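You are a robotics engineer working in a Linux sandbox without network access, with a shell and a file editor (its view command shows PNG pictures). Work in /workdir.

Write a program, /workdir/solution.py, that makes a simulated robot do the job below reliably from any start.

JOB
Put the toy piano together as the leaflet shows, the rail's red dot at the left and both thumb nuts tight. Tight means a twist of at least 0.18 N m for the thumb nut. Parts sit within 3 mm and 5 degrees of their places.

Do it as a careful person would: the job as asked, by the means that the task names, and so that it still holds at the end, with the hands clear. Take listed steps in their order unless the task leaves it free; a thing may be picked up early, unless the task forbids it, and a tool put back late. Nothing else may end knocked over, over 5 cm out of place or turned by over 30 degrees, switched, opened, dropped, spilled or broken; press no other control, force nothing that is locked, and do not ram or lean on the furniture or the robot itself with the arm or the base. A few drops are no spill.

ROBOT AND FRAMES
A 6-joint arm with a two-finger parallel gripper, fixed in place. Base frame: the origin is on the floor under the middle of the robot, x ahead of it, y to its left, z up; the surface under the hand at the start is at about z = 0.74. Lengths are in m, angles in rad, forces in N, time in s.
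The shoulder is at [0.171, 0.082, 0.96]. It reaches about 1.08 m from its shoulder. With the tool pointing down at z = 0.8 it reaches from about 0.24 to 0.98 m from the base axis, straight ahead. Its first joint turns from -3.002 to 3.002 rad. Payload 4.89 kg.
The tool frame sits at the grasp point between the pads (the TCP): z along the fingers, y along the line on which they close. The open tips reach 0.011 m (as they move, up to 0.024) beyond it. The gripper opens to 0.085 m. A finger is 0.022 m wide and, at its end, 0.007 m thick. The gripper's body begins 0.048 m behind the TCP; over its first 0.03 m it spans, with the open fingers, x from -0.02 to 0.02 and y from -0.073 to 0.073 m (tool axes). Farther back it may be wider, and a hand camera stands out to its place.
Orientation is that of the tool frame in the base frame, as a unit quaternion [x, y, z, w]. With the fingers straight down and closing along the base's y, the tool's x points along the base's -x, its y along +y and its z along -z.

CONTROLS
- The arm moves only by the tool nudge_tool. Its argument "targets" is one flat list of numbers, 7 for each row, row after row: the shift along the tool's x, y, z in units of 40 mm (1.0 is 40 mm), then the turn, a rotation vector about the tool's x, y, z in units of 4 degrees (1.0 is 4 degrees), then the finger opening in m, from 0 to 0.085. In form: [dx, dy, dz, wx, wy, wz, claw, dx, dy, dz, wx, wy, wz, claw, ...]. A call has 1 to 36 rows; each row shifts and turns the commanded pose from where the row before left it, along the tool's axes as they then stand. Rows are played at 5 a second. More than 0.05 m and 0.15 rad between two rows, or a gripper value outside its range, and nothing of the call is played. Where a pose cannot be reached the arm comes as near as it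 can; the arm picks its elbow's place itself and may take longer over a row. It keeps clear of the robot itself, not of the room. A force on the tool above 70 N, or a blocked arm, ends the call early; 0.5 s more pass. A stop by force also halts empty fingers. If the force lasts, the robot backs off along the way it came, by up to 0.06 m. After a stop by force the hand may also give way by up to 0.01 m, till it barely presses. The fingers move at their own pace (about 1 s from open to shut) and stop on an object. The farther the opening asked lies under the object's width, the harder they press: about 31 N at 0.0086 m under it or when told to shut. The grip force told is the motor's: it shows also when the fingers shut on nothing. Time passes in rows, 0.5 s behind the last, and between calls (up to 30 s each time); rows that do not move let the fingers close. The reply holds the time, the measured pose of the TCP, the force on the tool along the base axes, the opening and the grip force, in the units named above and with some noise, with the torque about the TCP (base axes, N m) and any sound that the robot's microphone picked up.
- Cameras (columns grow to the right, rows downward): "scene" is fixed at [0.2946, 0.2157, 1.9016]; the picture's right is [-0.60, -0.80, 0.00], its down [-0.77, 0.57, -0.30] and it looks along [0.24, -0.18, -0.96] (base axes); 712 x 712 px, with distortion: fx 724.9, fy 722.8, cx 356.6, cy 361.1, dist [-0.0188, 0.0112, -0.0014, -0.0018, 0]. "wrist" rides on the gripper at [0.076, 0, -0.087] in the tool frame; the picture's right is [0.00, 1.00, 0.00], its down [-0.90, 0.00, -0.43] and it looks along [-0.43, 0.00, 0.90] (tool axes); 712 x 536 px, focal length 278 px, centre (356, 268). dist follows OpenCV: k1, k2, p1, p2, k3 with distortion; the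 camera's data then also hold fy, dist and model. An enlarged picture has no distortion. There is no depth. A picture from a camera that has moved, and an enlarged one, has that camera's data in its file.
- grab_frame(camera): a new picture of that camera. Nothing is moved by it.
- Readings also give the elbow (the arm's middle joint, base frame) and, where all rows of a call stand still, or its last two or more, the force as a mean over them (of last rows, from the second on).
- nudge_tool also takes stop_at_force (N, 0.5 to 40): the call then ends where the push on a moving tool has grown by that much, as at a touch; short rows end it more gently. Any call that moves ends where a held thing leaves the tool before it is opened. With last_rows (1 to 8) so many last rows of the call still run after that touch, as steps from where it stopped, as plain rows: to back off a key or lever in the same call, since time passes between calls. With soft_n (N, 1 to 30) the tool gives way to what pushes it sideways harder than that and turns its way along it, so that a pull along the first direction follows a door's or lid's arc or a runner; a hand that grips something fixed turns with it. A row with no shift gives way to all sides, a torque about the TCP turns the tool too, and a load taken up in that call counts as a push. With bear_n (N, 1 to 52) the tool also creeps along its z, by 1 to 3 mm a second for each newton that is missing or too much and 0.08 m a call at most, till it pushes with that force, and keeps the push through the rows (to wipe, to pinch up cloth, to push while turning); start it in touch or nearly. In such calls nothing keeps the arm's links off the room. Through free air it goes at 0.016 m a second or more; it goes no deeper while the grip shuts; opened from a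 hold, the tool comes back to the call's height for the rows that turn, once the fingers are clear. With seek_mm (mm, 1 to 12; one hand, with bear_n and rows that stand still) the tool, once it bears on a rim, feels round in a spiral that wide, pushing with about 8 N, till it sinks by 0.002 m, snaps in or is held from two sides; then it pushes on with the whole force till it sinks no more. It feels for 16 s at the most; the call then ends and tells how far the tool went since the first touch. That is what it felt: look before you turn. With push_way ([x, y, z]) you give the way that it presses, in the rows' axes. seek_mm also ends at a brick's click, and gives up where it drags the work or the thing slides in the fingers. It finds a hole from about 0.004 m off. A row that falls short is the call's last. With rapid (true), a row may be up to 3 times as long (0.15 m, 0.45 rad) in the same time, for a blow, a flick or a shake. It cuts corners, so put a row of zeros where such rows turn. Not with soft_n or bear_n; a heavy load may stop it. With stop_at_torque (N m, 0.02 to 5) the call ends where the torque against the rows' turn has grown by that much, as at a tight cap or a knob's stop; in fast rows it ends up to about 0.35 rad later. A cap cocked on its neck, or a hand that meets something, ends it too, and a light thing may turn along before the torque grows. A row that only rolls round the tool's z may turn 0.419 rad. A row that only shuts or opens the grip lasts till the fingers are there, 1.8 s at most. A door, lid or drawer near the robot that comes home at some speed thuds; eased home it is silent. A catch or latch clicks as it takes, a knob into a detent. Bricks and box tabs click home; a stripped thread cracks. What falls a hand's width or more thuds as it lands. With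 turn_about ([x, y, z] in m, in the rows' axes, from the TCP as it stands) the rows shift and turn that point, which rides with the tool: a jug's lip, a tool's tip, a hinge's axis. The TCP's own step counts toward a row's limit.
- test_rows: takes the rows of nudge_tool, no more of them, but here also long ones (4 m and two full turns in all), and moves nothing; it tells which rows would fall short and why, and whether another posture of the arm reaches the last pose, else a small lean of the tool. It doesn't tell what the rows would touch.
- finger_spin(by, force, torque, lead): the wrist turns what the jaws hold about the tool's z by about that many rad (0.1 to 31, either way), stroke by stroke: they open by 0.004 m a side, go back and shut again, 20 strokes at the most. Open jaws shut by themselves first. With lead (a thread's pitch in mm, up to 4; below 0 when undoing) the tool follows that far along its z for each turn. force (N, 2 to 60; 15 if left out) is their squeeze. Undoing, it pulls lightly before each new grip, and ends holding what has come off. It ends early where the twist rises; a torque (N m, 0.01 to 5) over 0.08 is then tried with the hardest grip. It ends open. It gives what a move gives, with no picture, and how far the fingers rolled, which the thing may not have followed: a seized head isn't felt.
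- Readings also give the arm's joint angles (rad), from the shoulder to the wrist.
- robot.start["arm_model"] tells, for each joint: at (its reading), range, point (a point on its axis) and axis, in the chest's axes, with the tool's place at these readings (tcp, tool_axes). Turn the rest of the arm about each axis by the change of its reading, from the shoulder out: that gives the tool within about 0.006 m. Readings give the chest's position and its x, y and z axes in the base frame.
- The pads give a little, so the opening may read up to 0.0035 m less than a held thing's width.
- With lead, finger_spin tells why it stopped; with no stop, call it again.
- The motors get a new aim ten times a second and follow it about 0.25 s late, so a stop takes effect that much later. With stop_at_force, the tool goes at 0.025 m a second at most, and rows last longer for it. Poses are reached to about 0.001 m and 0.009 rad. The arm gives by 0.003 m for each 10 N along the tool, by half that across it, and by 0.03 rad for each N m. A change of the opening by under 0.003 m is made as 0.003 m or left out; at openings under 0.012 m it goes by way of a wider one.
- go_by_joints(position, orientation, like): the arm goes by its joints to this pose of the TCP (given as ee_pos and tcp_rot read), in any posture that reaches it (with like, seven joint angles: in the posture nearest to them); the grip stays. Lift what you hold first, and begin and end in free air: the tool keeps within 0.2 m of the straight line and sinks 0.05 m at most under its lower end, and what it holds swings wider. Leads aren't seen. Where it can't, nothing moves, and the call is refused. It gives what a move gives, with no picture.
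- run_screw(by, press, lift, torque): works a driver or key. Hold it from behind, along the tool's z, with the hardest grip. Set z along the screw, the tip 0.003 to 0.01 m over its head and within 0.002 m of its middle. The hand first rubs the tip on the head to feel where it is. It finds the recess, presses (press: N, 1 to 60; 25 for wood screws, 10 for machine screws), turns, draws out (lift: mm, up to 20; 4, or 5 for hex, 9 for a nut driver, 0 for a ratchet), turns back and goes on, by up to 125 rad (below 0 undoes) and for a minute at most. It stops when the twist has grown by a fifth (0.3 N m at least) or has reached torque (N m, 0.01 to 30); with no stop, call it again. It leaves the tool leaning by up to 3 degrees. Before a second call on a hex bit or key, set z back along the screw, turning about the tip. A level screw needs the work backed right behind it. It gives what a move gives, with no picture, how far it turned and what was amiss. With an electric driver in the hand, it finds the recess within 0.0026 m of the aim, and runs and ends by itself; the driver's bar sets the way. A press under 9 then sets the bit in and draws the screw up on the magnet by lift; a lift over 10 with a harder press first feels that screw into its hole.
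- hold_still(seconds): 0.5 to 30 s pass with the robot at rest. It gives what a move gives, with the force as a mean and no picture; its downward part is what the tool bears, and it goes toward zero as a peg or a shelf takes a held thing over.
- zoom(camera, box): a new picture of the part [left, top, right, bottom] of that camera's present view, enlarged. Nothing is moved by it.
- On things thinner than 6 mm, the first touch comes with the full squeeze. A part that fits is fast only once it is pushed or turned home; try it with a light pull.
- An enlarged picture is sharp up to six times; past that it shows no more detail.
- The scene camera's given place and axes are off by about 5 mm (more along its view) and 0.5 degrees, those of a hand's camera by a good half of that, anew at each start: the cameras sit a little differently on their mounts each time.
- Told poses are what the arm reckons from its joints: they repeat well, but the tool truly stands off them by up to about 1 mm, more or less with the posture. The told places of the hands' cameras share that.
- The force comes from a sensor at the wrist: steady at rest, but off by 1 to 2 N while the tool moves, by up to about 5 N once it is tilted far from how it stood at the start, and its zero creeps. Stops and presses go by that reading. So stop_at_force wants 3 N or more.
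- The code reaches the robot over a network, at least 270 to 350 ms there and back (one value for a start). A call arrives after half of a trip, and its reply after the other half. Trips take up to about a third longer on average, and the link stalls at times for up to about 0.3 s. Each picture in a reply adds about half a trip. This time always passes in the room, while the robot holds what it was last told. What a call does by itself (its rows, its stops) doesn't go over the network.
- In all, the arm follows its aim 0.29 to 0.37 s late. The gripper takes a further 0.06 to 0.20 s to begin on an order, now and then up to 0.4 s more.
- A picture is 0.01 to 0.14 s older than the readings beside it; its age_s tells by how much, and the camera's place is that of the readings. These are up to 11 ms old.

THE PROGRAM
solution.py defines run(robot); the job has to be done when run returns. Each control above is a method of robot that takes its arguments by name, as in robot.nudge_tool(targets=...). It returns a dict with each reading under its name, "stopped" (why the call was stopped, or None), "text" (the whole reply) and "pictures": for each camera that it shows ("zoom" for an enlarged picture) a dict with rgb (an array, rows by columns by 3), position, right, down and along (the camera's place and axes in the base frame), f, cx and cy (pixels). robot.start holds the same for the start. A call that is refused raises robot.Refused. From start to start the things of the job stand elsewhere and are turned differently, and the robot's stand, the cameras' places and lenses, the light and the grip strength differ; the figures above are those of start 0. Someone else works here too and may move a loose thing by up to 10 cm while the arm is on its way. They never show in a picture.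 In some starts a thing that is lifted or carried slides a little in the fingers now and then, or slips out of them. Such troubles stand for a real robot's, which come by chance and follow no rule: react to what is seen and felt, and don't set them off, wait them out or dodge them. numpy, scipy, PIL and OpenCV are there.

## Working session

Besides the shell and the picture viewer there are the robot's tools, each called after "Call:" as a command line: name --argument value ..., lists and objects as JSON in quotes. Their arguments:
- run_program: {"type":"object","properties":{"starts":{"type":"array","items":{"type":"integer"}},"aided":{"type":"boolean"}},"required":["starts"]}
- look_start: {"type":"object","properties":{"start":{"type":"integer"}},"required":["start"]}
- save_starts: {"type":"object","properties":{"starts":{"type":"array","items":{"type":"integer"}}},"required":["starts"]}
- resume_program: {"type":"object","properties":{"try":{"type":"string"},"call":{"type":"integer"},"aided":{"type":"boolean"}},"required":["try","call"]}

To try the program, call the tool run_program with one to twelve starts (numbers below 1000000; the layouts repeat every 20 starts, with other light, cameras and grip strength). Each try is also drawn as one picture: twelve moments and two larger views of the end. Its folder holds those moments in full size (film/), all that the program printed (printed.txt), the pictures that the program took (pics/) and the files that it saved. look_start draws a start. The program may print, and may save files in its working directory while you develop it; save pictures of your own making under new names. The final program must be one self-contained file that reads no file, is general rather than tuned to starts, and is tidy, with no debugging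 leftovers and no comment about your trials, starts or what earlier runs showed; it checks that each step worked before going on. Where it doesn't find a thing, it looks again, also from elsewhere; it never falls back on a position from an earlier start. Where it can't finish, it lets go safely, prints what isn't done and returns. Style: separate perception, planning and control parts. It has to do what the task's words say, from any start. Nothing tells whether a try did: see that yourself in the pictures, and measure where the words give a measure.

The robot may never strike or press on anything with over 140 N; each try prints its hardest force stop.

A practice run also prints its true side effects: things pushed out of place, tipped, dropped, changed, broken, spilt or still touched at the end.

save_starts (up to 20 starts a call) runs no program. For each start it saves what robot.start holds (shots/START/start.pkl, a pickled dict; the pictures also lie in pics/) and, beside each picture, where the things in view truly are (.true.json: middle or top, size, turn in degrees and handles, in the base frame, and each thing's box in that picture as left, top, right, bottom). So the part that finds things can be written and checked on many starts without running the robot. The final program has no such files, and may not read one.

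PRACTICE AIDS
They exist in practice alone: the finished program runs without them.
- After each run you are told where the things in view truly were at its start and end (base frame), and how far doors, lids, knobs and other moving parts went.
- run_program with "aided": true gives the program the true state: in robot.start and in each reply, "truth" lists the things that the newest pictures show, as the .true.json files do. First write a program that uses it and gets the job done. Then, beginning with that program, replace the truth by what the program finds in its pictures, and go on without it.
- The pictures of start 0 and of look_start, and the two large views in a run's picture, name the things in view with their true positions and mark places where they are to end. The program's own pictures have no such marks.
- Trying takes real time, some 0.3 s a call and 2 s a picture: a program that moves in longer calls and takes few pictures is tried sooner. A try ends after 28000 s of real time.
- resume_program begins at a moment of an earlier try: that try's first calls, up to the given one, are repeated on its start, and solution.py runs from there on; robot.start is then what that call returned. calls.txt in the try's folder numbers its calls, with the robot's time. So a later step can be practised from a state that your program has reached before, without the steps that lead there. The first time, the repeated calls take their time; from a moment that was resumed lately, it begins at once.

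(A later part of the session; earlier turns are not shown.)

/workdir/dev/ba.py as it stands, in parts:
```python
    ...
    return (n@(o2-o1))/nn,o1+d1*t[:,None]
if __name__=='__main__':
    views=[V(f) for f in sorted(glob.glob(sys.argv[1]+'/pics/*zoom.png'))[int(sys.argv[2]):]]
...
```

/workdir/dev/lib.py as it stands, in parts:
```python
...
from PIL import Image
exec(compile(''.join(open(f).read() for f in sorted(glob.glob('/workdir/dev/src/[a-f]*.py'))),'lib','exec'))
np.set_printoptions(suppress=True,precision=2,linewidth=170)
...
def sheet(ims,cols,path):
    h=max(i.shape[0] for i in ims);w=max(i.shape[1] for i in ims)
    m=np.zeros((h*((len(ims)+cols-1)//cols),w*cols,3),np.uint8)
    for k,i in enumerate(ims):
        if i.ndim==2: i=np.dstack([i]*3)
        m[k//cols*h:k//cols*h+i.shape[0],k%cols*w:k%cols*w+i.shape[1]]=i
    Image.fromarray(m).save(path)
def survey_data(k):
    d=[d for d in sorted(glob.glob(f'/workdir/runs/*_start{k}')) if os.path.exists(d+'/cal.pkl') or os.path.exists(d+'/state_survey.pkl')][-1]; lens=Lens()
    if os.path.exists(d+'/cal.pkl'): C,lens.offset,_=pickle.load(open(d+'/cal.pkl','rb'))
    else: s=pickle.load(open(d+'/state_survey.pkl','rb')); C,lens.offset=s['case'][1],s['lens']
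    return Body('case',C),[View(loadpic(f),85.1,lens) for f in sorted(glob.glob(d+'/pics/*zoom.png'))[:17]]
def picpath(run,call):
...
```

Call:
run_program --starts '[508,512,513,514,515,516,517,518,519,528,543,564]'

```text
start 508: the program ran to its end; ended at 1738 s after 670 calls; force stops 0; side effects: none; picture: runs/043_start508/film.png
truly, at the start (base frame, m): toy piano case middle [0.463, -0.561, 0.819], turned -135.0 degrees; right-notched piano key middle [0.332, -0.466, 0.75], turned 40.0 degrees; twin-notched piano key middle [0.52, -0.406, 0.757], turned -138.0 degrees; left-notched piano key middle [0.643, -0.283, 0.757], turned 36.0 degrees; right-notched piano key middle [0.655, -0.4, 0.757], turned 134.0 degrees; twin-notched piano key middle [0.187, -0.745, 0.757], turned -133.0 degrees; twin-notched piano key middle [0.609, -0.323, 0.757], turned -137.0 degrees; left-notched piano key middle [0.3, -0.628, 0.757], turned 37.0 degrees; plain piano key middle [0.226, -0.707, 0.757], turned -137.0 degrees; sharp piano key middle [0.729, -0.317, 0.763], turned -49.0 degrees; sharp piano key middle [0.704, -0.228, 0.763], turned -136.0 degrees; sharp piano key middle [0.781, -0.2, 0.745], turned 68.0 degrees; sharp piano key middle [0.158, -0.832, 0.763], turned 170.0 degrees; sharp piano key middle [0.068, -0.758, 0.762], turned 28.0 degrees; key rail middle [0.26, -0.866, 0.756], turned -127.0 degrees; music rest middle [0.668, -0.427, 0.787], turned -135.0 degrees
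truly, at the end (base frame, m): toy piano case middle [0.463, -0.561, 0.819], turned -135.0 degrees; right-notched piano key middle [0.497, -0.477, 0.773], turned -135.0 degrees; twin-notched piano key middle [0.481, -0.494, 0.773], turned -135.0 degrees; left-notched piano key middle [0.397, -0.577, 0.773], turned -135.0 degrees; right-notched piano key middle [0.447, -0.527, 0.773], turned -135.0 degrees; twin-notched piano key middle [0.414, -0.56, 0.773], turned -135.0 degrees; twin-notched piano key middle [0.431, -0.544, 0.773], turned -135.0 degrees; left-notched piano key middle [0.464, -0.51, 0.773], turned -135.0 degrees; plain piano key middle [0.381, -0.593, 0.773], turned -135.0 degrees; sharp piano key middle [0.505, -0.502, 0.779], turned -135.0 degrees; sharp piano key middle [0.488, -0.518, 0.779], turned -135.0 degrees; sharp piano key middle [0.421, -0.584, 0.779], turned -135.0 degrees; sharp piano key middle [0.438, -0.568, 0.779], turned -135.0 degrees; sharp piano key middle [0.455, -0.551, 0.779], turned -135.0 degrees; key rail middle [0.473, -0.57, 0.79], turned -135.0 degrees; music rest middle [0.515, -0.613, 0.915], turned -135.0 degrees
Setback (sharp key 4): the sharp key isn't where it was
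The piano is put together.

start 512: the program ran to its end; ended at 1649 s after 668 calls; force stops 0; side effects: none; picture: runs/043_start512/film.png
truly, at the start (base frame, m): toy piano case middle [0.498, -0.526, 0.819], turned -135.0 degrees; right-notched piano key middle [0.253, -0.746, 0.757], turned 48.0 degrees; twin-notched piano key middle [0.569, -0.363, 0.757], turned -137.0 degrees; left-notched piano key middle [0.681, -0.251, 0.757], turned -133.0 degrees; right-notched piano key middle [0.607, -0.325, 0.757], turned -137.0 degrees; twin-notched piano key middle [0.15, -0.632, 0.754], turned 45.0 degrees; twin-notched piano key middle [0.644, -0.288, 0.757], turned -137.0 degrees; left-notched piano key middle [0.279, -0.555, 0.757], turned -141.0 degrees; plain piano key middle [0.261, -0.671, 0.757], turned -137.0 degrees; sharp piano key middle [0.729, -0.244, 0.763], turned 49.0 degrees; sharp piano key middle [0.649, -0.147, 0.759], turned 59.0 degrees; sharp piano key middle [0.786, -0.181, 0.763], turned -22.0 degrees; sharp piano key middle [0.191, -0.742, 0.763], turned -136.0 degrees; sharp piano key middle [0.038, -0.698, 0.754], turned 148.0 degrees; key rail middle [0.191, -0.859, 0.756], turned -65.0 degrees; music rest middle [0.703, -0.391, 0.787], turned -135.0 degrees
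truly, at the end (base frame, m): toy piano case middle [0.498, -0.526, 0.819], turned -135.0 degrees; right-notched piano key middle [0.482, -0.492, 0.773], turned -135.0 degrees; twin-notched piano key middle [0.515, -0.459, 0.773], turned -135.0 degrees; left-notched piano key middle [0.432, -0.542, 0.773], turned -135.0 degrees; right-notched piano key middle [0.532, -0.443, 0.773], turned -135.0 degrees; twin-notched piano key middle [0.449, -0.526, 0.773], turned -135.0 degrees; twin-notched piano key middle [0.465, -0.509, 0.773], turned -135.0 degrees; left-notched piano key middle [0.498, -0.476, 0.773], turned -135.0 degrees; plain piano key middle [0.415, -0.559, 0.773], turned -135.0 degrees; sharp piano key middle [0.539, -0.467, 0.779], turned -135.0 degrees; sharp piano key middle [0.522, -0.483, 0.779], turned -135.0 degrees; sharp piano key middle [0.455, -0.549, 0.779], turned -135.0 degrees; sharp piano key middle [0.49, -0.517, 0.779], turned -135.0 degrees; sharp piano key middle [0.472, -0.533, 0.779], turned -135.0 degrees; key rail middle [0.507, -0.535, 0.79], turned -135.0 degrees; music rest middle [0.55, -0.578, 0.915], turned -135.0 degrees
Setback (white key 2): the twin-notched key isn't where it was
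Setback (music rest): the part slipped out of the fingers
Setback (music rest): there is no music rest that can be taken
Setback (music rest): there is no music rest that can be taken
The piano is put together.

start 513: the program ran to its end; ended at 996 s after 439 calls; force stops 0; side effects: none; picture: runs/043_start513/film.png
truly, at the start (base frame, m): toy piano case middle [0.427, -0.526, 0.819], turned -135.0 degrees; right-notched piano key middle [0.227, -0.635, 0.757], turned -133.0 degrees; twin-notched piano key middle [0.498, -0.363, 0.757], turned -137.0 degrees; left-notched piano key middle [0.481, -0.155, 0.748], turned -71.0 degrees; right-notched piano key middle [0.536, -0.326, 0.757], turned -137.0 degrees; twin-notched piano key middle [0.152, -0.71, 0.757], turned -133.0 degrees; twin-notched piano key middle [0.573, -0.288, 0.757], turned -137.0 degrees; left-notched piano key middle [0.264, -0.597, 0.757], turned -133.0 degrees; plain piano key middle [0.19, -0.671, 0.757], turned -137.0 degrees; sharp piano key middle [0.662, -0.282, 0.763], turned -91.0 degrees; sharp piano key middle [0.669, -0.193, 0.763], turned -136.0 degrees; sharp piano key middle [0.697, -0.165, 0.763], turned -134.0 degrees; sharp piano key middle [0.12, -0.742, 0.763], turned -136.0 degrees; sharp piano key middle [0.016, -0.635, 0.754], turned 112.0 degrees; key rail middle [0.267, -0.835, 0.756], turned 43.0 degrees; music rest middle [0.632, -0.392, 0.787], turned -135.0 degrees
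truly, at the end (base frame, m): toy piano case middle [0.427, -0.525, 0.819], turned -135.0 degrees; right-notched piano key middle [0.41, -0.492, 0.773], turned -135.0 degrees; twin-notched piano key middle [0.444, -0.459, 0.773], turned -135.0 degrees; left-notched piano key middle [0.361, -0.542, 0.773], turned -135.0 degrees; right-notched piano key middle [0.461, -0.442, 0.773], turned -135.0 degrees; twin-notched piano key middle [0.377, -0.525, 0.773], turned -135.0 degrees; twin-notched piano key middle [0.395, -0.509, 0.773], turned -136.0 degrees; left-notched piano key middle [0.427, -0.476, 0.773], turned -135.0 degrees; plain piano key middle [0.344, -0.558, 0.773], turned -135.0 degrees; sharp piano key middle [0.468, -0.466, 0.779], turned -135.0 degrees; sharp piano key middle [0.452, -0.483, 0.779], turned -136.0 degrees; sharp piano key middle [0.385, -0.549, 0.779], turned -135.0 degrees; sharp piano key middle [0.418, -0.516, 0.779], turned -135.0 degrees; sharp piano key middle [0.401, -0.533, 0.779], turned -135.0 degrees; key rail middle [0.437, -0.534, 0.79], turned -136.0 degrees; music rest middle [0.479, -0.578, 0.915], turned -135.0 degrees
The piano is put together.

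start 514: the program ran to its end; ended at 1220 s after 513 calls; force stops 0; side effects: none; picture: runs/043_start514/film.png
truly, at the start (base frame, m): toy piano case middle [0.624, 0.13, 0.819], turned -90.0 degrees; right-notched piano key middle [0.516, -0.088, 0.757], turned 93.0 degrees; twin-notched piano key middle [0.559, 0.296, 0.757], turned -92.0 degrees; left-notched piano key middle [0.559, 0.454, 0.757], turned -88.0 degrees; right-notched piano key middle [0.559, 0.349, 0.757], turned -92.0 degrees; twin-notched piano key middle [0.559, -0.194, 0.757], turned -88.0 degrees; twin-notched piano key middle [0.436, 0.468, 0.748], turned -167.0 degrees; left-notched piano key middle [0.559, -0.035, 0.757], turned -88.0 degrees; plain piano key middle [0.559, -0.14, 0.757], turned -92.0 degrees; sharp piano key middle [0.559, 0.498, 0.763], turned -89.0 degrees; sharp piano key middle [0.559, 0.537, 0.763], turned -91.0 degrees; sharp piano key middle [0.559, 0.576, 0.763], turned -89.0 degrees; sharp piano key middle [0.414, -0.301, 0.754], turned -98.0 degrees; sharp piano key middle [0.431, -0.187, 0.754], turned 131.0 degrees; key rail middle [0.686, -0.246, 0.756], turned -83.0 degrees; music rest middle [0.674, 0.37, 0.787], turned -90.0 degrees
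truly, at the end (base frame, m): toy piano case middle [0.624, 0.13, 0.819], turned -90.0 degrees; right-notched piano key middle [0.589, 0.142, 0.773], turned -90.0 degrees; twin-notched piano key middle [0.589, 0.189, 0.773], turned -90.0 degrees; left-notched piano key middle [0.589, 0.071, 0.773], turned -90.0 degrees; right-notched piano key middle [0.589, 0.212, 0.773], turned -90.0 degrees; twin-notched piano key middle [0.589, 0.118, 0.773], turned -90.0 degrees; twin-notched piano key middle [0.589, 0.095, 0.773], turned -90.0 degrees; left-notched piano key middle [0.589, 0.165, 0.773], turned -90.0 degrees; plain piano key middle [0.589, 0.048, 0.773], turned -90.0 degrees; sharp piano key middle [0.611, 0.2, 0.779], turned -90.0 degrees; sharp piano key middle [0.611, 0.177, 0.779], turned -90.0 degrees; sharp piano key middle [0.611, 0.083, 0.779], turned -90.0 degrees; sharp piano key middle [0.611, 0.107, 0.779], turned -90.0 degrees; sharp piano key middle [0.612, 0.13, 0.779], turned -90.0 degrees; key rail middle [0.638, 0.13, 0.79], turned -90.0 degrees; music rest middle [0.698, 0.13, 0.915], turned -90.0 degrees
Setback (white key 8): the part slipped out of the fingers
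Setback (right thumb nut): the thumb nut isn't where it was
The piano is put together.

start 515: the program ran to its end; ended at 1595 s after 738 calls; force stops 0; side effects: none; picture: runs/043_start515/film.png
truly, at the start (base frame, m): toy piano case middle [0.427, -0.526, 0.819], turned -135.0 degrees; right-notched piano key middle [0.227, -0.635, 0.757], turned -133.0 degrees; twin-notched piano key middle [0.498, -0.363, 0.757], turned -137.0 degrees; left-notched piano key middle [0.576, -0.186, 0.757], turned -117.0 degrees; right-notched piano key middle [0.536, -0.325, 0.757], turned -137.0 degrees; twin-notched piano key middle [0.143, -0.7, 0.757], turned 60.0 degrees; twin-notched piano key middle [0.573, -0.288, 0.757], turned -137.0 degrees; left-notched piano key middle [0.264, -0.597, 0.757], turned -133.0 degrees; plain piano key middle [0.19, -0.671, 0.757], turned -137.0 degrees; sharp piano key middle [0.581, -0.066, 0.754], turned -54.0 degrees; sharp piano key middle [0.675, -0.167, 0.763], turned -107.0 degrees; sharp piano key middle [0.755, -0.215, 0.763], turned -52.0 degrees; sharp piano key middle [0.127, -0.779, 0.763], turned -102.0 degrees; sharp piano key middle [0.019, -0.72, 0.745], turned -142.0 degrees; key rail middle [0.25, -0.853, 0.756], turned 39.0 degrees; music rest middle [0.632, -0.391, 0.787], turned -135.0 degrees
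truly, at the end (base frame, m): toy piano case middle [0.428, -0.525, 0.819], turned -135.0 degrees; right-notched piano key middle [0.411, -0.491, 0.773], turned -135.0 degrees; twin-notched piano key middle [0.445, -0.459, 0.773], turned -135.0 degrees; left-notched piano key middle [0.361, -0.541, 0.773], turned -135.0 degrees; right-notched piano key middle [0.461, -0.442, 0.773], turned -135.0 degrees; twin-notched piano key middle [0.378, -0.524, 0.773], turned -135.0 degrees; twin-notched piano key middle [0.395, -0.508, 0.773], turned -135.0 degrees; left-notched piano key middle [0.428, -0.475, 0.773], turned -135.0 degrees; plain piano key middle [0.345, -0.557, 0.773], turned -135.0 degrees; sharp piano key middle [0.402, -0.532, 0.779], turned -135.0 degrees; sharp piano key middle [0.469, -0.466, 0.779], turned -135.0 degrees; sharp piano key middle [0.452, -0.482, 0.779], turned -135.0 degrees; sharp piano key middle [0.419, -0.516, 0.779], turned -135.0 degrees; sharp piano key middle [0.385, -0.549, 0.779], turned -135.0 degrees; key rail middle [0.438, -0.534, 0.79], turned -135.0 degrees; music rest middle [0.48, -0.577, 0.915], turned -135.0 degrees
Setback (sharp key 2): the sharp key doesn't go in
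The piano is put together.

start 516: the program ran to its end; ended at 1371 s after 580 calls; force stops 0; side effects: none; picture: runs/043_start516/film.png
truly, at the start (base frame, m): toy piano case middle [0.533, -0.491, 0.819], turned -135.0 degrees; right-notched piano key middle [0.434, -0.367, 0.75], turned 50.0 degrees; twin-notched piano key middle [0.604, -0.327, 0.757], turned -137.0 degrees; left-notched piano key middle [0.716, -0.216, 0.757], turned -133.0 degrees; right-notched piano key middle [0.642, -0.29, 0.757], turned -137.0 degrees; twin-notched piano key middle [0.258, -0.674, 0.757], turned -133.0 degrees; twin-notched piano key middle [0.669, -0.242, 0.757], turned 42.0 degrees; left-notched piano key middle [0.37, -0.562, 0.757], turned -133.0 degrees; plain piano key middle [0.296, -0.636, 0.757], turned -137.0 degrees; sharp piano key middle [0.748, -0.184, 0.763], turned -134.0 degrees; sharp piano key middle [0.79, -0.145, 0.763], turned -170.0 degrees; sharp piano key middle [0.738, -0.074, 0.745], turned -77.0 degrees; sharp piano key middle [0.226, -0.707, 0.763], turned -136.0 degrees; sharp piano key middle [0.149, -0.713, 0.763], turned -73.0 degrees; key rail middle [0.368, -0.721, 0.756], turned -135.0 degrees; music rest middle [0.738, -0.356, 0.787], turned -135.0 degrees
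truly, at the end (base frame, m): toy piano case middle [0.534, -0.49, 0.819], turned -135.0 degrees; right-notched piano key middle [0.517, -0.456, 0.773], turned -135.0 degrees; twin-notched piano key middle [0.551, -0.423, 0.773], turned -135.0 degrees; left-notched piano key middle [0.467, -0.507, 0.773], turned -135.0 degrees; right-notched piano key middle [0.567, -0.407, 0.773], turned -135.0 degrees; twin-notched piano key middle [0.484, -0.49, 0.773], turned -135.0 degrees; twin-notched piano key middle [0.5, -0.474, 0.773], turned -135.0 degrees; left-notched piano key middle [0.534, -0.44, 0.773], turned -136.0 degrees; plain piano key middle [0.451, -0.523, 0.773], turned -135.0 degrees; sharp piano key middle [0.574, -0.431, 0.779], turned -135.0 degrees; sharp piano key middle [0.508, -0.498, 0.779], turned -136.0 degrees; sharp piano key middle [0.491, -0.514, 0.779], turned -135.0 degrees; sharp piano key middle [0.558, -0.447, 0.779], turned -135.0 degrees; sharp piano key middle [0.524, -0.481, 0.779], turned -135.0 degrees; key rail middle [0.544, -0.499, 0.79], turned -135.0 degrees; music rest middle [0.586, -0.543, 0.915], turned -135.0 degrees
Setback (sharp key 2): the part slipped out of the fingers
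The piano is put together.

start 517: the program ran to its end; ended at 1163 s after 494 calls; force stops 0; side effects: none; picture: runs/043_start517/film.png
truly, at the start (base frame, m): toy piano case middle [0.463, -0.561, 0.819], turned -135.0 degrees; right-notched piano key middle [0.262, -0.67, 0.757], turned -133.0 degrees; twin-notched piano key middle [0.534, -0.398, 0.757], turned -137.0 degrees; left-notched piano key middle [0.645, -0.286, 0.757], turned -133.0 degrees; right-notched piano key middle [0.571, -0.361, 0.757], turned -137.0 degrees; twin-notched piano key middle [0.187, -0.745, 0.757], turned -133.0 degrees; twin-notched piano key middle [0.609, -0.323, 0.757], turned -137.0 degrees; left-notched piano key middle [0.3, -0.632, 0.757], turned -133.0 degrees; plain piano key middle [0.226, -0.707, 0.757], turned -137.0 degrees; sharp piano key middle [0.677, -0.255, 0.763], turned -134.0 degrees; sharp piano key middle [0.666, -0.184, 0.763], turned -125.0 degrees; sharp piano key middle [0.574, -0.209, 0.754], turned 143.0 degrees; sharp piano key middle [0.169, -0.779, 0.763], turned 49.0 degrees; sharp piano key middle [0.126, -0.807, 0.763], turned -134.0 degrees; key rail middle [0.288, -0.845, 0.756], turned 69.0 degrees; music rest middle [0.668, -0.427, 0.787], turned -135.0 degrees
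truly, at the end (base frame, m): toy piano case middle [0.462, -0.56, 0.819], turned -135.0 degrees; right-notched piano key middle [0.446, -0.528, 0.773], turned -135.0 degrees; twin-notched piano key middle [0.479, -0.494, 0.773], turned -135.0 degrees; left-notched piano key middle [0.396, -0.577, 0.773], turned -135.0 degrees; right-notched piano key middle [0.496, -0.478, 0.773], turned -135.0 degrees; twin-notched piano key middle [0.412, -0.561, 0.773], turned -135.0 degrees; twin-notched piano key middle [0.429, -0.544, 0.773], turned -135.0 degrees; left-notched piano key middle [0.462, -0.511, 0.773], turned -135.0 degrees; plain piano key middle [0.379, -0.594, 0.773], turned -136.0 degrees; sharp piano key middle [0.503, -0.502, 0.779], turned -135.0 degrees; sharp piano key middle [0.42, -0.585, 0.779], turned -135.0 degrees; sharp piano key middle [0.486, -0.519, 0.779], turned -135.0 degrees; sharp piano key middle [0.453, -0.551, 0.779], turned -135.0 degrees; sharp piano key middle [0.436, -0.568, 0.779], turned -135.0 degrees; key rail middle [0.471, -0.569, 0.79], turned -135.0 degrees; music rest middle [0.514, -0.613, 0.915], turned -135.0 degrees
The piano is put together.

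start 518: the program ran to its end; ended at 1121 s after 477 calls; force stops 0; side effects: none; picture: runs/043_start518/film.png
truly, at the start (base frame, m): toy piano case middle [0.531, -0.498, 0.819], turned -136.0 degrees; right-notched piano key middle [0.329, -0.604, 0.757], turned -134.0 degrees; twin-notched piano key middle [0.604, -0.336, 0.757], turned -138.0 degrees; left-notched piano key middle [0.717, -0.225, 0.757], turned -134.0 degrees; right-notched piano key middle [0.642, -0.299, 0.757], turned -138.0 degrees; twin-notched piano key middle [0.209, -0.643, 0.757], turned -128.0 degrees; twin-notched piano key middle [0.68, -0.262, 0.757], turned -138.0 degrees; left-notched piano key middle [0.367, -0.567, 0.757], turned -134.0 degrees; plain piano key middle [0.292, -0.64, 0.757], turned -138.0 degrees; sharp piano key middle [0.809, -0.219, 0.763], turned -149.0 degrees; sharp piano key middle [0.713, -0.097, 0.759], turned 85.0 degrees; sharp piano key middle [0.805, -0.14, 0.763], turned -135.0 degrees; sharp piano key middle [0.118, -0.545, 0.754], turned 132.0 degrees; sharp piano key middle [0.22, -0.763, 0.763], turned 11.0 degrees; key rail middle [0.29, -0.835, 0.756], turned -134.0 degrees; music rest middle [0.738, -0.366, 0.787], turned -136.0 degrees
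truly, at the end (base frame, m): toy piano case middle [0.531, -0.498, 0.819], turned -136.0 degrees; right-notched piano key middle [0.515, -0.465, 0.773], turned -136.0 degrees; twin-notched piano key middle [0.549, -0.431, 0.773], turned -136.0 degrees; left-notched piano key middle [0.465, -0.513, 0.773], turned -136.0 degrees; right-notched piano key middle [0.565, -0.415, 0.773], turned -136.0 degrees; twin-notched piano key middle [0.481, -0.497, 0.773], turned -136.0 degrees; twin-notched piano key middle [0.498, -0.481, 0.773], turned -136.0 degrees; left-notched piano key middle [0.532, -0.448, 0.773], turned -135.0 degrees; plain piano key middle [0.448, -0.53, 0.773], turned -136.0 degrees; sharp piano key middle [0.572, -0.439, 0.779], turned -136.0 degrees; sharp piano key middle [0.556, -0.456, 0.779], turned -136.0 degrees; sharp piano key middle [0.488, -0.521, 0.779], turned -136.0 degrees; sharp piano key middle [0.505, -0.505, 0.779], turned -136.0 degrees; sharp piano key middle [0.522, -0.489, 0.779], turned -135.0 degrees; key rail middle [0.541, -0.507, 0.79], turned -136.0 degrees; music rest middle [0.582, -0.551, 0.915], turned -136.0 degrees
Setback (left thumb nut): the grip failed
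The piano is put together.

start 519: the program ran to its end; ended at 2465 s after 1141 calls; force stops 0; side effects: none; picture: runs/043_start519/film.png
truly, at the start (base frame, m): toy piano case middle [0.539, -0.562, 0.819], turned -135.0 degrees; right-notched piano key middle [0.339, -0.672, 0.757], turned -133.0 degrees; twin-notched piano key middle [0.61, -0.399, 0.757], turned -137.0 degrees; left-notched piano key middle [0.721, -0.287, 0.757], turned -133.0 degrees; right-notched piano key middle [0.647, -0.361, 0.757], turned -137.0 degrees; twin-notched piano key middle [0.265, -0.747, 0.757], turned -133.0 degrees; twin-notched piano key middle [0.685, -0.324, 0.757], turned -137.0 degrees; left-notched piano key middle [0.377, -0.634, 0.757], turned -133.0 degrees; plain piano key middle [0.083, -0.626, 0.748], turned -86.0 degrees; sharp piano key middle [0.688, -0.161, 0.754], turned 158.0 degrees; sharp piano key middle [0.78, -0.228, 0.763], turned -136.0 degrees; sharp piano key middle [0.808, -0.2, 0.763], turned -134.0 degrees; sharp piano key middle [0.216, -0.649, 0.754], turned -32.0 degrees; sharp piano key middle [0.198, -0.859, 0.763], turned -160.0 degrees; key rail middle [0.361, -0.85, 0.756], turned -123.0 degrees; music rest middle [0.744, -0.427, 0.787], turned -135.0 degrees
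truly, at the end (base frame, m): toy piano case middle [0.539, -0.561, 0.819], turned -135.0 degrees; right-notched piano key middle [0.523, -0.528, 0.773], turned -135.0 degrees; twin-notched piano key middle [0.556, -0.495, 0.773], turned -135.0 degrees; left-notched piano key middle [0.473, -0.578, 0.773], turned -135.0 degrees; right-notched piano key middle [0.573, -0.478, 0.773], turned -135.0 degrees; twin-notched piano key middle [0.489, -0.561, 0.773], turned -135.0 degrees; twin-notched piano key middle [0.506, -0.544, 0.773], turned -135.0 degrees; left-notched piano key middle [0.539, -0.511, 0.773], turned -135.0 degrees; plain piano key middle [0.457, -0.594, 0.773], turned -135.0 degrees; sharp piano key middle [0.531, -0.552, 0.779], turned -135.0 degrees; sharp piano key middle [0.581, -0.502, 0.779], turned -135.0 degrees; sharp piano key middle [0.497, -0.585, 0.779], turned -135.0 degrees; sharp piano key middle [0.564, -0.518, 0.779], turned -135.0 degrees; sharp piano key middle [0.514, -0.569, 0.779], turned -134.0 degrees; key rail middle [0.549, -0.569, 0.79], turned -135.0 degrees; music rest middle [0.591, -0.614, 0.915], turned -135.0 degrees
Setback (sharp key 3): the sharp key doesn't go in
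Setback (sharp key 3): the sharp key doesn't go in
Setback (sharp key 3): the sharp key doesn't go in
The piano is put together.

start 528: the program ran to its end; ended at 1701 s after 651 calls; force stops 0; side effects: none; picture: runs/043_start528/film.png
truly, at the start (base frame, m): toy piano case middle [0.463, -0.561, 0.819], turned -135.0 degrees; right-notched piano key middle [0.332, -0.466, 0.75], turned 40.0 degrees; twin-notched piano key middle [0.52, -0.406, 0.757], turned -138.0 degrees; left-notched piano key middle [0.643, -0.283, 0.757], turned 36.0 degrees; right-notched piano key middle [0.655, -0.4, 0.757], turned 134.0 degrees; twin-notched piano key middle [0.187, -0.745, 0.757], turned -133.0 degrees; twin-notched piano key middle [0.609, -0.323, 0.757], turned -137.0 degrees; left-notched piano key middle [0.3, -0.628, 0.757], turned 37.0 degrees; plain piano key middle [0.226, -0.707, 0.757], turned -137.0 degrees; sharp piano key middle [0.729, -0.317, 0.763], turned -49.0 degrees; sharp piano key middle [0.704, -0.228, 0.763], turned -136.0 degrees; sharp piano key middle [0.781, -0.2, 0.745], turned 68.0 degrees; sharp piano key middle [0.158, -0.832, 0.763], turned 170.0 degrees; sharp piano key middle [0.068, -0.758, 0.762], turned 28.0 degrees; key rail middle [0.26, -0.866, 0.756], turned -127.0 degrees; music rest middle [0.668, -0.427, 0.787], turned -135.0 degrees
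truly, at the end (base frame, m): toy piano case middle [0.462, -0.561, 0.819], turned -135.0 degrees; right-notched piano key middle [0.496, -0.478, 0.773], turned -135.0 degrees; twin-notched piano key middle [0.48, -0.495, 0.773], turned -136.0 degrees; left-notched piano key middle [0.396, -0.577, 0.773], turned -135.0 degrees; right-notched piano key middle [0.446, -0.527, 0.773], turned -135.0 degrees; twin-notched piano key middle [0.413, -0.56, 0.773], turned -135.0 degrees; twin-notched piano key middle [0.429, -0.544, 0.773], turned -135.0 degrees; left-notched piano key middle [0.463, -0.511, 0.773], turned -135.0 degrees; plain piano key middle [0.38, -0.594, 0.773], turned -135.0 degrees; sharp piano key middle [0.504, -0.503, 0.779], turned -135.0 degrees; sharp piano key middle [0.487, -0.519, 0.779], turned -135.0 degrees; sharp piano key middle [0.421, -0.585, 0.779], turned -135.0 degrees; sharp piano key middle [0.453, -0.552, 0.779], turned -135.0 degrees; sharp piano key middle [0.437, -0.569, 0.779], turned -135.0 degrees; key rail middle [0.472, -0.569, 0.79], turned -135.0 degrees; music rest middle [0.515, -0.613, 0.915], turned -135.0 degrees
Setback (white key 8): the part slipped out of the fingers
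The piano is put together.

start 543: the program ran to its end; ended at 1199 s after 539 calls; force stops 0; side effects: none; picture: runs/043_start543/film.png
truly, at the start (base frame, m): toy piano case middle [0.624, 0.08, 0.819], turned -90.0 degrees; right-notched piano key middle [0.559, -0.138, 0.757], turned -88.0 degrees; twin-notched piano key middle [0.496, 0.238, 0.758], turned -85.0 degrees; left-notched piano key middle [0.559, 0.404, 0.757], turned -88.0 degrees; right-notched piano key middle [0.559, 0.299, 0.757], turned -92.0 degrees; twin-notched piano key middle [0.559, -0.244, 0.757], turned -88.0 degrees; twin-notched piano key middle [0.559, 0.352, 0.757], turned -92.0 degrees; left-notched piano key middle [0.559, -0.085, 0.757], turned -88.0 degrees; plain piano key middle [0.487, -0.342, 0.757], turned -97.0 degrees; sharp piano key middle [0.415, 0.507, 0.754], turned -161.0 degrees; sharp piano key middle [0.642, 0.539, 0.763], turned 44.0 degrees; sharp piano key middle [0.597, 0.469, 0.763], turned 117.0 degrees; sharp piano key middle [0.376, -0.197, 0.754], turned -175.0 degrees; sharp piano key middle [0.582, -0.362, 0.763], turned 164.0 degrees; key rail middle [0.67, -0.2, 0.756], turned -90.0 degrees; music rest middle [0.674, 0.32, 0.787], turned -90.0 degrees
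truly, at the end (base frame, m): toy piano case middle [0.623, 0.081, 0.819], turned -90.0 degrees; right-notched piano key middle [0.588, 0.093, 0.773], turned -90.0 degrees; twin-notched piano key middle [0.588, 0.14, 0.773], turned -90.0 degrees; left-notched piano key middle [0.588, 0.021, 0.773], turned -90.0 degrees; right-notched piano key middle [0.588, 0.163, 0.773], turned -90.0 degrees; twin-notched piano key middle [0.589, 0.045, 0.773], turned -90.0 degrees; twin-notched piano key middle [0.588, 0.069, 0.773], turned -90.0 degrees; left-notched piano key middle [0.589, 0.116, 0.773], turned -90.0 degrees; plain piano key middle [0.588, -0.002, 0.773], turned -90.0 degrees; sharp piano key middle [0.611, 0.033, 0.779], turned -90.0 degrees; sharp piano key middle [0.611, 0.151, 0.779], turned -90.0 degrees; sharp piano key middle [0.61, 0.057, 0.779], turned -90.0 degrees; sharp piano key middle [0.61, 0.127, 0.779], turned -90.0 degrees; sharp piano key middle [0.61, 0.081, 0.779], turned -90.0 degrees; key rail middle [0.636, 0.081, 0.79], turned -90.0 degrees; music rest middle [0.698, 0.08, 0.915], turned -90.0 degrees
Setback (white key 2): the twin-notched key isn't where it was
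The piano is put together.

start 564: the program ran to its end; ended at 3976 s after 1250 calls; force stops 0; side effects: none; picture: runs/043_start564/film.png
truly, at the start (base frame, m): toy piano case middle [0.533, -0.491, 0.819], turned -135.0 degrees; right-notched piano key middle [0.333, -0.599, 0.757], turned -133.0 degrees; twin-notched piano key middle [0.604, -0.327, 0.757], turned -137.0 degrees; left-notched piano key middle [0.555, -0.157, 0.748], turned 104.0 degrees; right-notched piano key middle [0.642, -0.29, 0.757], turned -137.0 degrees; twin-notched piano key middle [0.258, -0.674, 0.757], turned -133.0 degrees; twin-notched piano key middle [0.679, -0.252, 0.757], turned -137.0 degrees; left-notched piano key middle [0.37, -0.562, 0.757], turned -133.0 degrees; plain piano key middle [0.296, -0.636, 0.757], turned -137.0 degrees; sharp piano key middle [0.853, -0.189, 0.763], turned 173.0 degrees; sharp piano key middle [0.775, -0.157, 0.763], turned -136.0 degrees; sharp piano key middle [0.643, -0.089, 0.754], turned -63.0 degrees; sharp piano key middle [0.177, -0.548, 0.754], turned 107.0 degrees; sharp piano key middle [0.142, -0.685, 0.762], turned 38.0 degrees; key rail middle [0.355, -0.737, 0.756], turned 34.0 degrees; music rest middle [0.738, -0.356, 0.787], turned -135.0 degrees
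truly, at the end (base frame, m): toy piano case middle [0.472, -0.469, 0.819], turned -161.0 degrees; right-notched piano key middle [0.472, -0.432, 0.773], turned -161.0 degrees; twin-notched piano key middle [0.517, -0.416, 0.773], turned -161.0 degrees; left-notched piano key middle [0.406, -0.455, 0.773], turned -161.0 degrees; right-notched piano key middle [0.539, -0.408, 0.773], turned -161.0 degrees; twin-notched piano key middle [0.428, -0.447, 0.773], turned -161.0 degrees; twin-notched piano key middle [0.45, -0.44, 0.773], turned -161.0 degrees; left-notched piano key middle [0.494, -0.424, 0.773], turned -161.0 degrees; plain piano key middle [0.383, -0.463, 0.773], turned -160.0 degrees; sharp piano key middle [0.424, -0.472, 0.779], turned -161.0 degrees; sharp piano key middle [0.535, -0.433, 0.779], turned -161.0 degrees; sharp piano key middle [0.512, -0.441, 0.779], turned -161.0 degrees; sharp piano key middle [0.469, -0.456, 0.779], turned -161.0 degrees; sharp piano key middle [0.446, -0.464, 0.779], turned -161.0 degrees; key rail middle [0.477, -0.481, 0.79], turned -161.0 degrees; music rest middle [0.491, -0.541, 0.92], turned -160.0 degrees
Setback (rail): the rail has been moved
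Setback (music rest): the music rest isn't home
Setback (music rest): the music rest isn't home
Setback (music rest): there is no music rest that can be taken
Setback (music rest): there is no music rest that can be taken
Setback (music rest): there is no music rest that can be taken
Setback (music rest): there is no music rest that can be taken
Setback (music rest): there is no music rest that can be taken
Setback (music rest): there is no music rest that can be taken
Setback (music rest): there is no music rest that can be taken
Setback (music rest): the music rest isn't where it was
Setback (music rest): there is no music rest that can be taken
Setback (music rest): there is no music rest that can be taken
Not done: music rest
```

View /workdir/runs/043_start564/film.png

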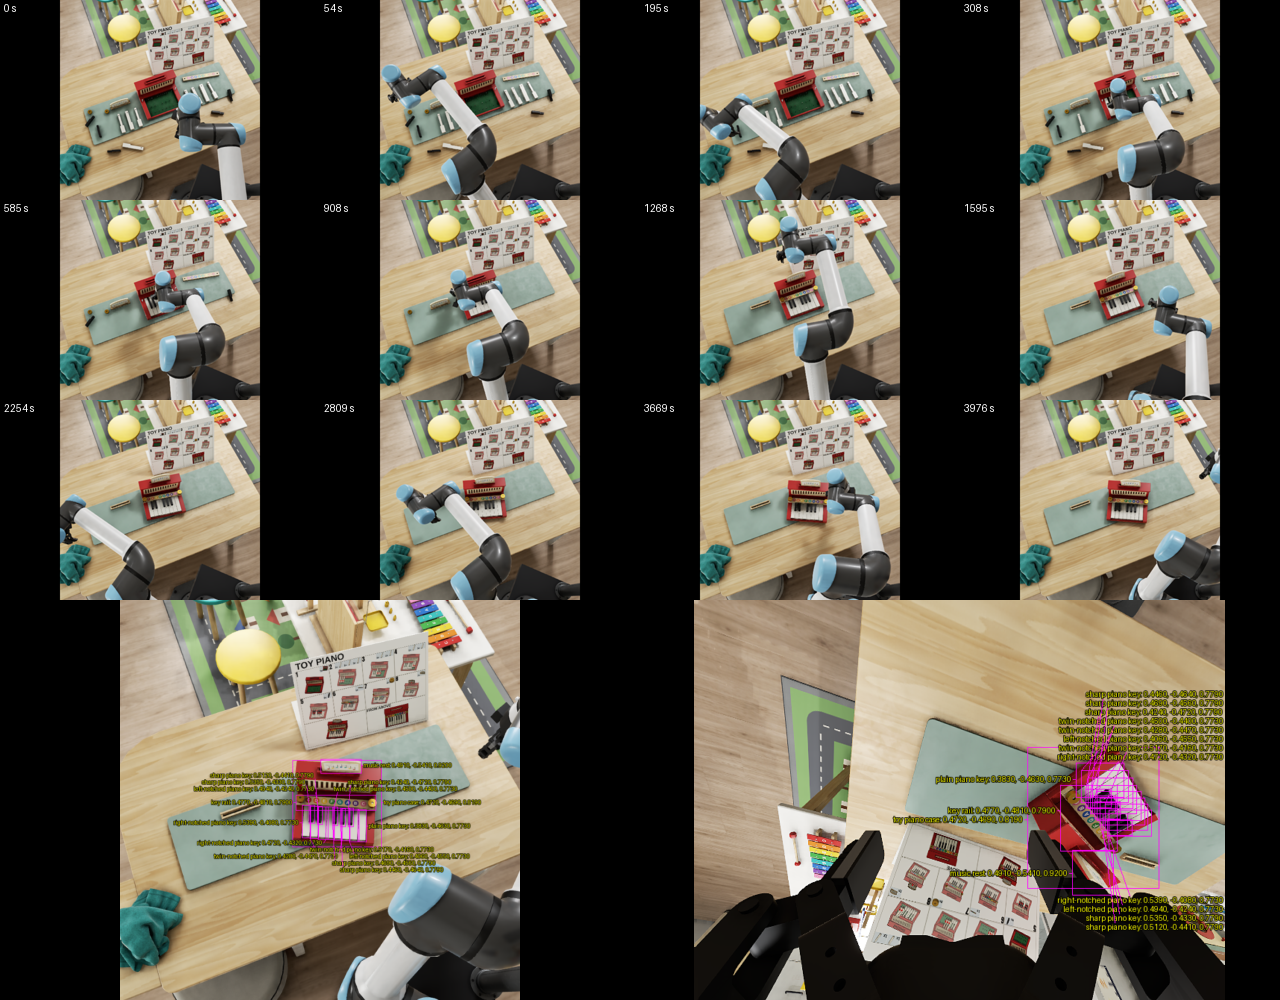

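```bash
cd /workdir; ls runs/043_start564/pics | grep png | wc -l; sed -n 560,800p runs/043_start564/calls.txt | awk '{printf "%s:%s:%s ",$1,int($2),substr($4,1,1)}'; ls runs/043_start564/film
```

```text
495
560:1313:z 561:1317:n 562:1317:z 563:1320:n 564:1320:z 565:1323:n 566:1323:z 567:1326:n 568:1327:z 569:1363:n 570:1363:z 571:1365:n 572:1366:z 573:1368:n 574:1370:n 575:1373:n 576:1374:n 577:1376:n 578:1376:z 579:1382:n 580:1383:n 581:1384:n 582:1387:n 583:1387:z 584:1390:n 585:1392:n 586:1392:z 587:1396:n 588:1397:z 589:1400:n 590:1401:z 591:1405:n 592:1405:z 593:1415:n 594:1416:z 595:1419:n 596:1419:z 597:1424:n 598:1424:z 599:1429:n 600:1432:n 601:1433:z 602:1436:n 603:1436:z 604:1441:n 605:1441:z 606:1453:n 607:1454:z 608:1457:n 609:1457:z 610:1460:n 611:1460:z 612:1463:n 613:1464:z 614:1467:n 615:1467:z 616:1501:n 617:1501:z 618:1504:n 619:1504:z 620:1507:n 621:1508:z 622:1510:n 623:1511:z 624:1513:n 625:1513:z 626:1516:n 627:1516:z 628:1520:n 629:1521:z 630:1523:n 631:1524:z 632:1526:n 633:1526:z 634:1529:n 635:1529:z 636:1533:n 637:1533:z 638:1536:n 639:1536:z 640:1565:n 641:1568:n 642:1568:z 643:1572:n 644:1572:z 645:1577:n 646:1577:z 647:1588:n 648:1588:z 649:1591:n 650:1591:z 651:1594:n 652:1594:z 653:1597:n 654:1597:z 655:1600:n 656:1600:z 657:1603:n 658:1603:z 659:1607:n 660:1607:z 661:1610:n 662:1610:z 663:1613:n 664:1613:z 665:1616:n 666:1616:z 667:1620:n 668:1620:z 669:1622:n 670:1623:z 671:1648:n 672:1649:z 673:1652:n 674:1652:z 675:1655:n 676:1655:z 677:1658:n 678:1658:z 679:1662:n 680:1662:z 681:1698:n 682:1699:z 683:1702:n 684:1702:z 685:1705:n 686:1706:z 687:1708:n 688:1709:z 689:1712:n 690:1712:z 691:1749:n 692:1749:z 693:1753:n 694:1753:z 695:1756:n 696:1756:z 697:1759:n 698:1759:z 699:1762:n 700:1763:z 701:1799:n 702:1800:z 703:1803:n 704:1803:z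 705:1806:n 706:1806:z 707:1809:n 708:1809:z 709:1813:n 710:1813:z 711:1850:n 712:1850:z 713:1853:n 714:1853:z 715:1856:n 716:1857:z 717:1860:n 718:1860:z 719:1863:n 720:1863:z 721:1900:n 722:1900:z 723:1904:n 724:1904:z 725:1907:n 726:1907:z 727:1910:n 728:1911:z 729:1914:n 730:1914:z 731:1951:n 732:1951:z 733:1954:n 734:1954:z 735:1957:n 736:1958:z 737:1961:n 738:1961:z 739:1964:n 740:1965:z 741:2001:n 742:2001:z 743:2004:n 744:2004:z 745:2007:n 746:2007:z 747:2010:n 748:2011:z 749:2014:n 750:2014:z 751:2051:n 752:2051:z 753:2054:n 754:2054:z 755:2058:n 756:2058:z 757:2061:n 758:2061:z 759:2065:n 760:2065:z 761:2100:n 762:2101:z 763:2104:n 764:2104:z 765:2107:n 766:2107:z 767:2110:n 768:2111:z 769:2114:n 770:2114:z 771:2151:n 772:2151:z 773:2154:n 774:2154:z 775:2157:n 776:2158:z 777:2160:n 778:2161:z 779:2166:n 780:2166:z 781:2203:n 782:2203:z 783:2206:n 784:2207:z 785:2210:n 786:2210:z 787:2213:n 788:2213:z 789:2216:n 790:2217:z 791:2253:n 792:2253:z 793:2257:n 794:2257:z 795:2260:n 796:2260:z 797:2263:n 798:2264:z 799:2267:n 800:2267:z 00_0s.png
01_54s.png
02_195s.png
03_308s.png
04_585s.png
05_908s.png
06_1268s.png
07_1595s.png
08_2254s.png
09_2809s.png
10_3669s.png
11_3976s.png
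```

```bash
cd /workdir/dev; cat > /tmp/pp.py <<'E'
import sys; sys.path.insert(0,'/workdir/dev')
from lib import *
def picmap(d):
    calls=[l.split() for l in open(d+'/calls.txt')]
    z=[(int(c[0]),float(c[1])) for c in calls if c[3]=='zoom']
    fs=sorted(glob.glob(d+'/pics/*zoom.png'),key=lambda f:int(os.path.basename(f).split('_')[0]))
    return z,fs
if __name__=='__main__':
    d=glob.glob('/workdir/runs/'+sys.argv[1]+'*')[0]; a,b=int(sys.argv[2]),int(sys.argv[3]); sc=float(sys.argv[4]) if len(sys.argv)>4 else .45
    z,fs=picmap(d); print(len(z),len(fs)); ims=[]
    for (c,t),f in zip(z,fs):
        if a<=c<=b:
            im=np.array(Image.open(f).convert('RGB')); im=cv2.resize(im,(int(712*sc),int(536*sc)),interpolation=cv2.INTER_AREA)
            cv2.putText(im,f'{c} {t:.0f}s',(4,18),0,.6,(0,0,255),2); ims.append(im)
    sheet(ims,max(1,int(1600/(712*sc))),'/tmp/o.png')
E
python3 /tmp/pp.py 043_start564 500 606
```

```text
492 492
```

View /tmp/o.png

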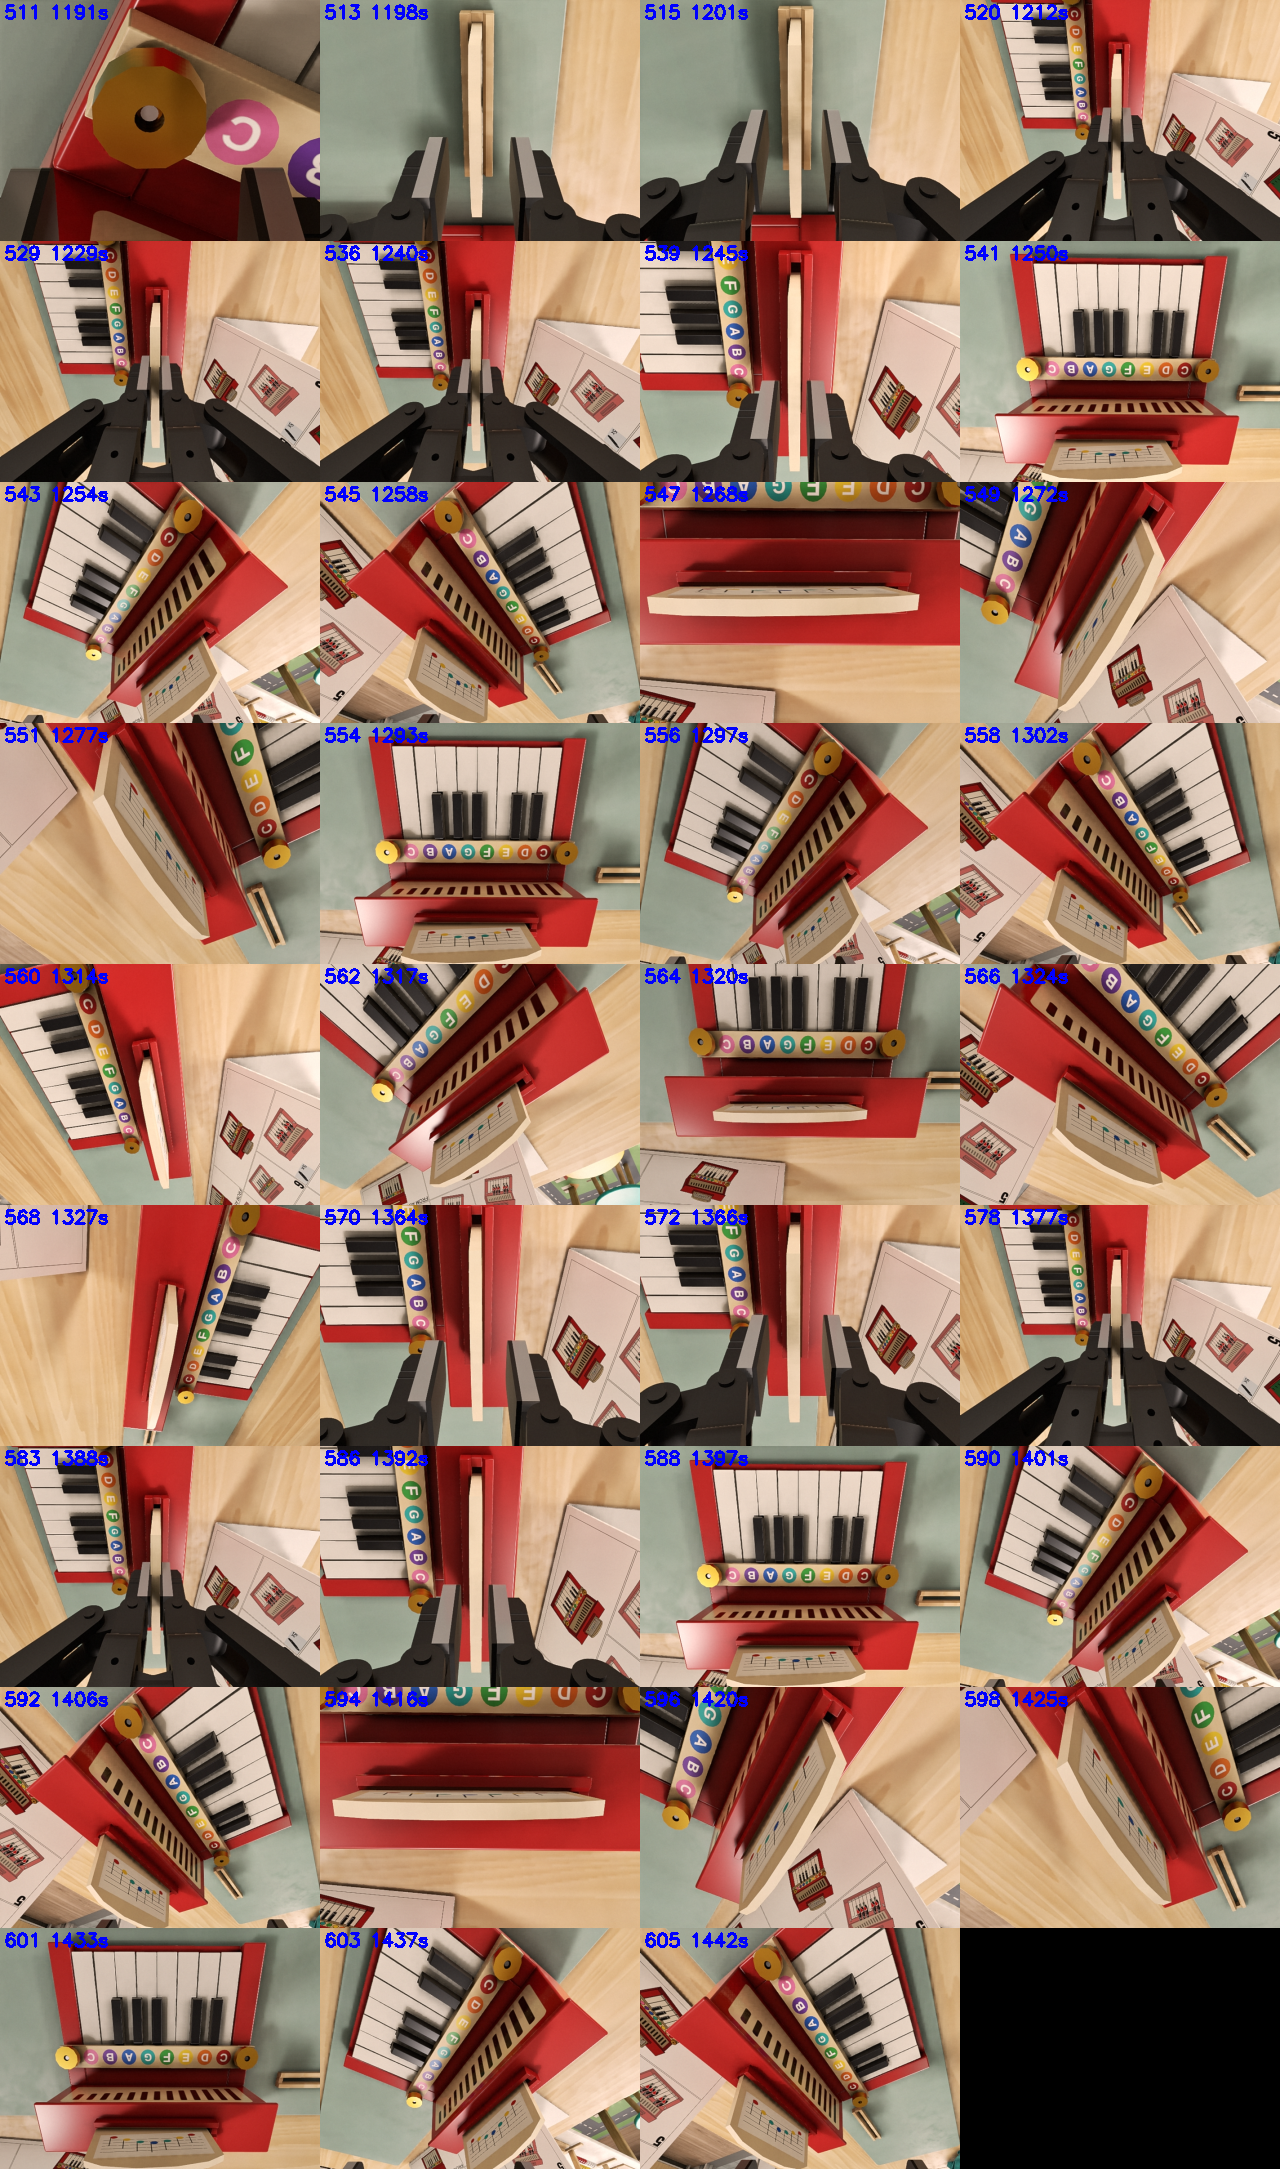

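```bash
cd /workdir/dev; cat > /tmp/p2.py <<'E'
import sys; sys.path.insert(0,'/tmp')
from pp import *
d='/workdir/runs/043_start564'
z,fs=picmap(d)
calls=[l.split() for l in open(d+'/calls.txt')]
# list runs of consecutive nudges (handling)
run=[]
for c in calls:
    if c[3]=='nudge_tool': run.append(c[0])
    else:
        if len(run)>1 and int(run[0])>505: print(run[0],'-',run[-1],c[1])
        run=[]
E
python3 /tmp/p2.py; python3 - <<'E'
from PIL import Image
import glob
fs=sorted(glob.glob('/workdir/runs/043_start564/film/*.png'))[6:]
ims=[Image.open(f) for f in fs]; print(ims[0].size)
w,h=ims[0].size
m=Image.new('RGB',(1500,1000))
for k,i in enumerate(ims): m.paste(i.crop((int(w*.25),int(h*.25),int(w*.75),int(h*.75))).resize((500,500)),(k%3*500,k//3*500))
m.save('/tmp/o2.png')
E
```

```text
516 - 519 1212.1
521 - 528 1229.0
530 - 535 1239.9
537 - 538 1244.8
552 - 553 1292.8
573 - 577 1376.7
579 - 582 1387.9
584 - 585 1392.2
599 - 600 1433.1
640 - 641 1568.9
801 - 802 2304.0
832 - 833 2397.9
863 - 864 2476.8
1034 - 1035 3254.1
1065 - 1066 3346.9
1096 - 1097 3434.4
1169 - 1170 3710.5
1220 - 1221 3904.0
(640, 400)
```

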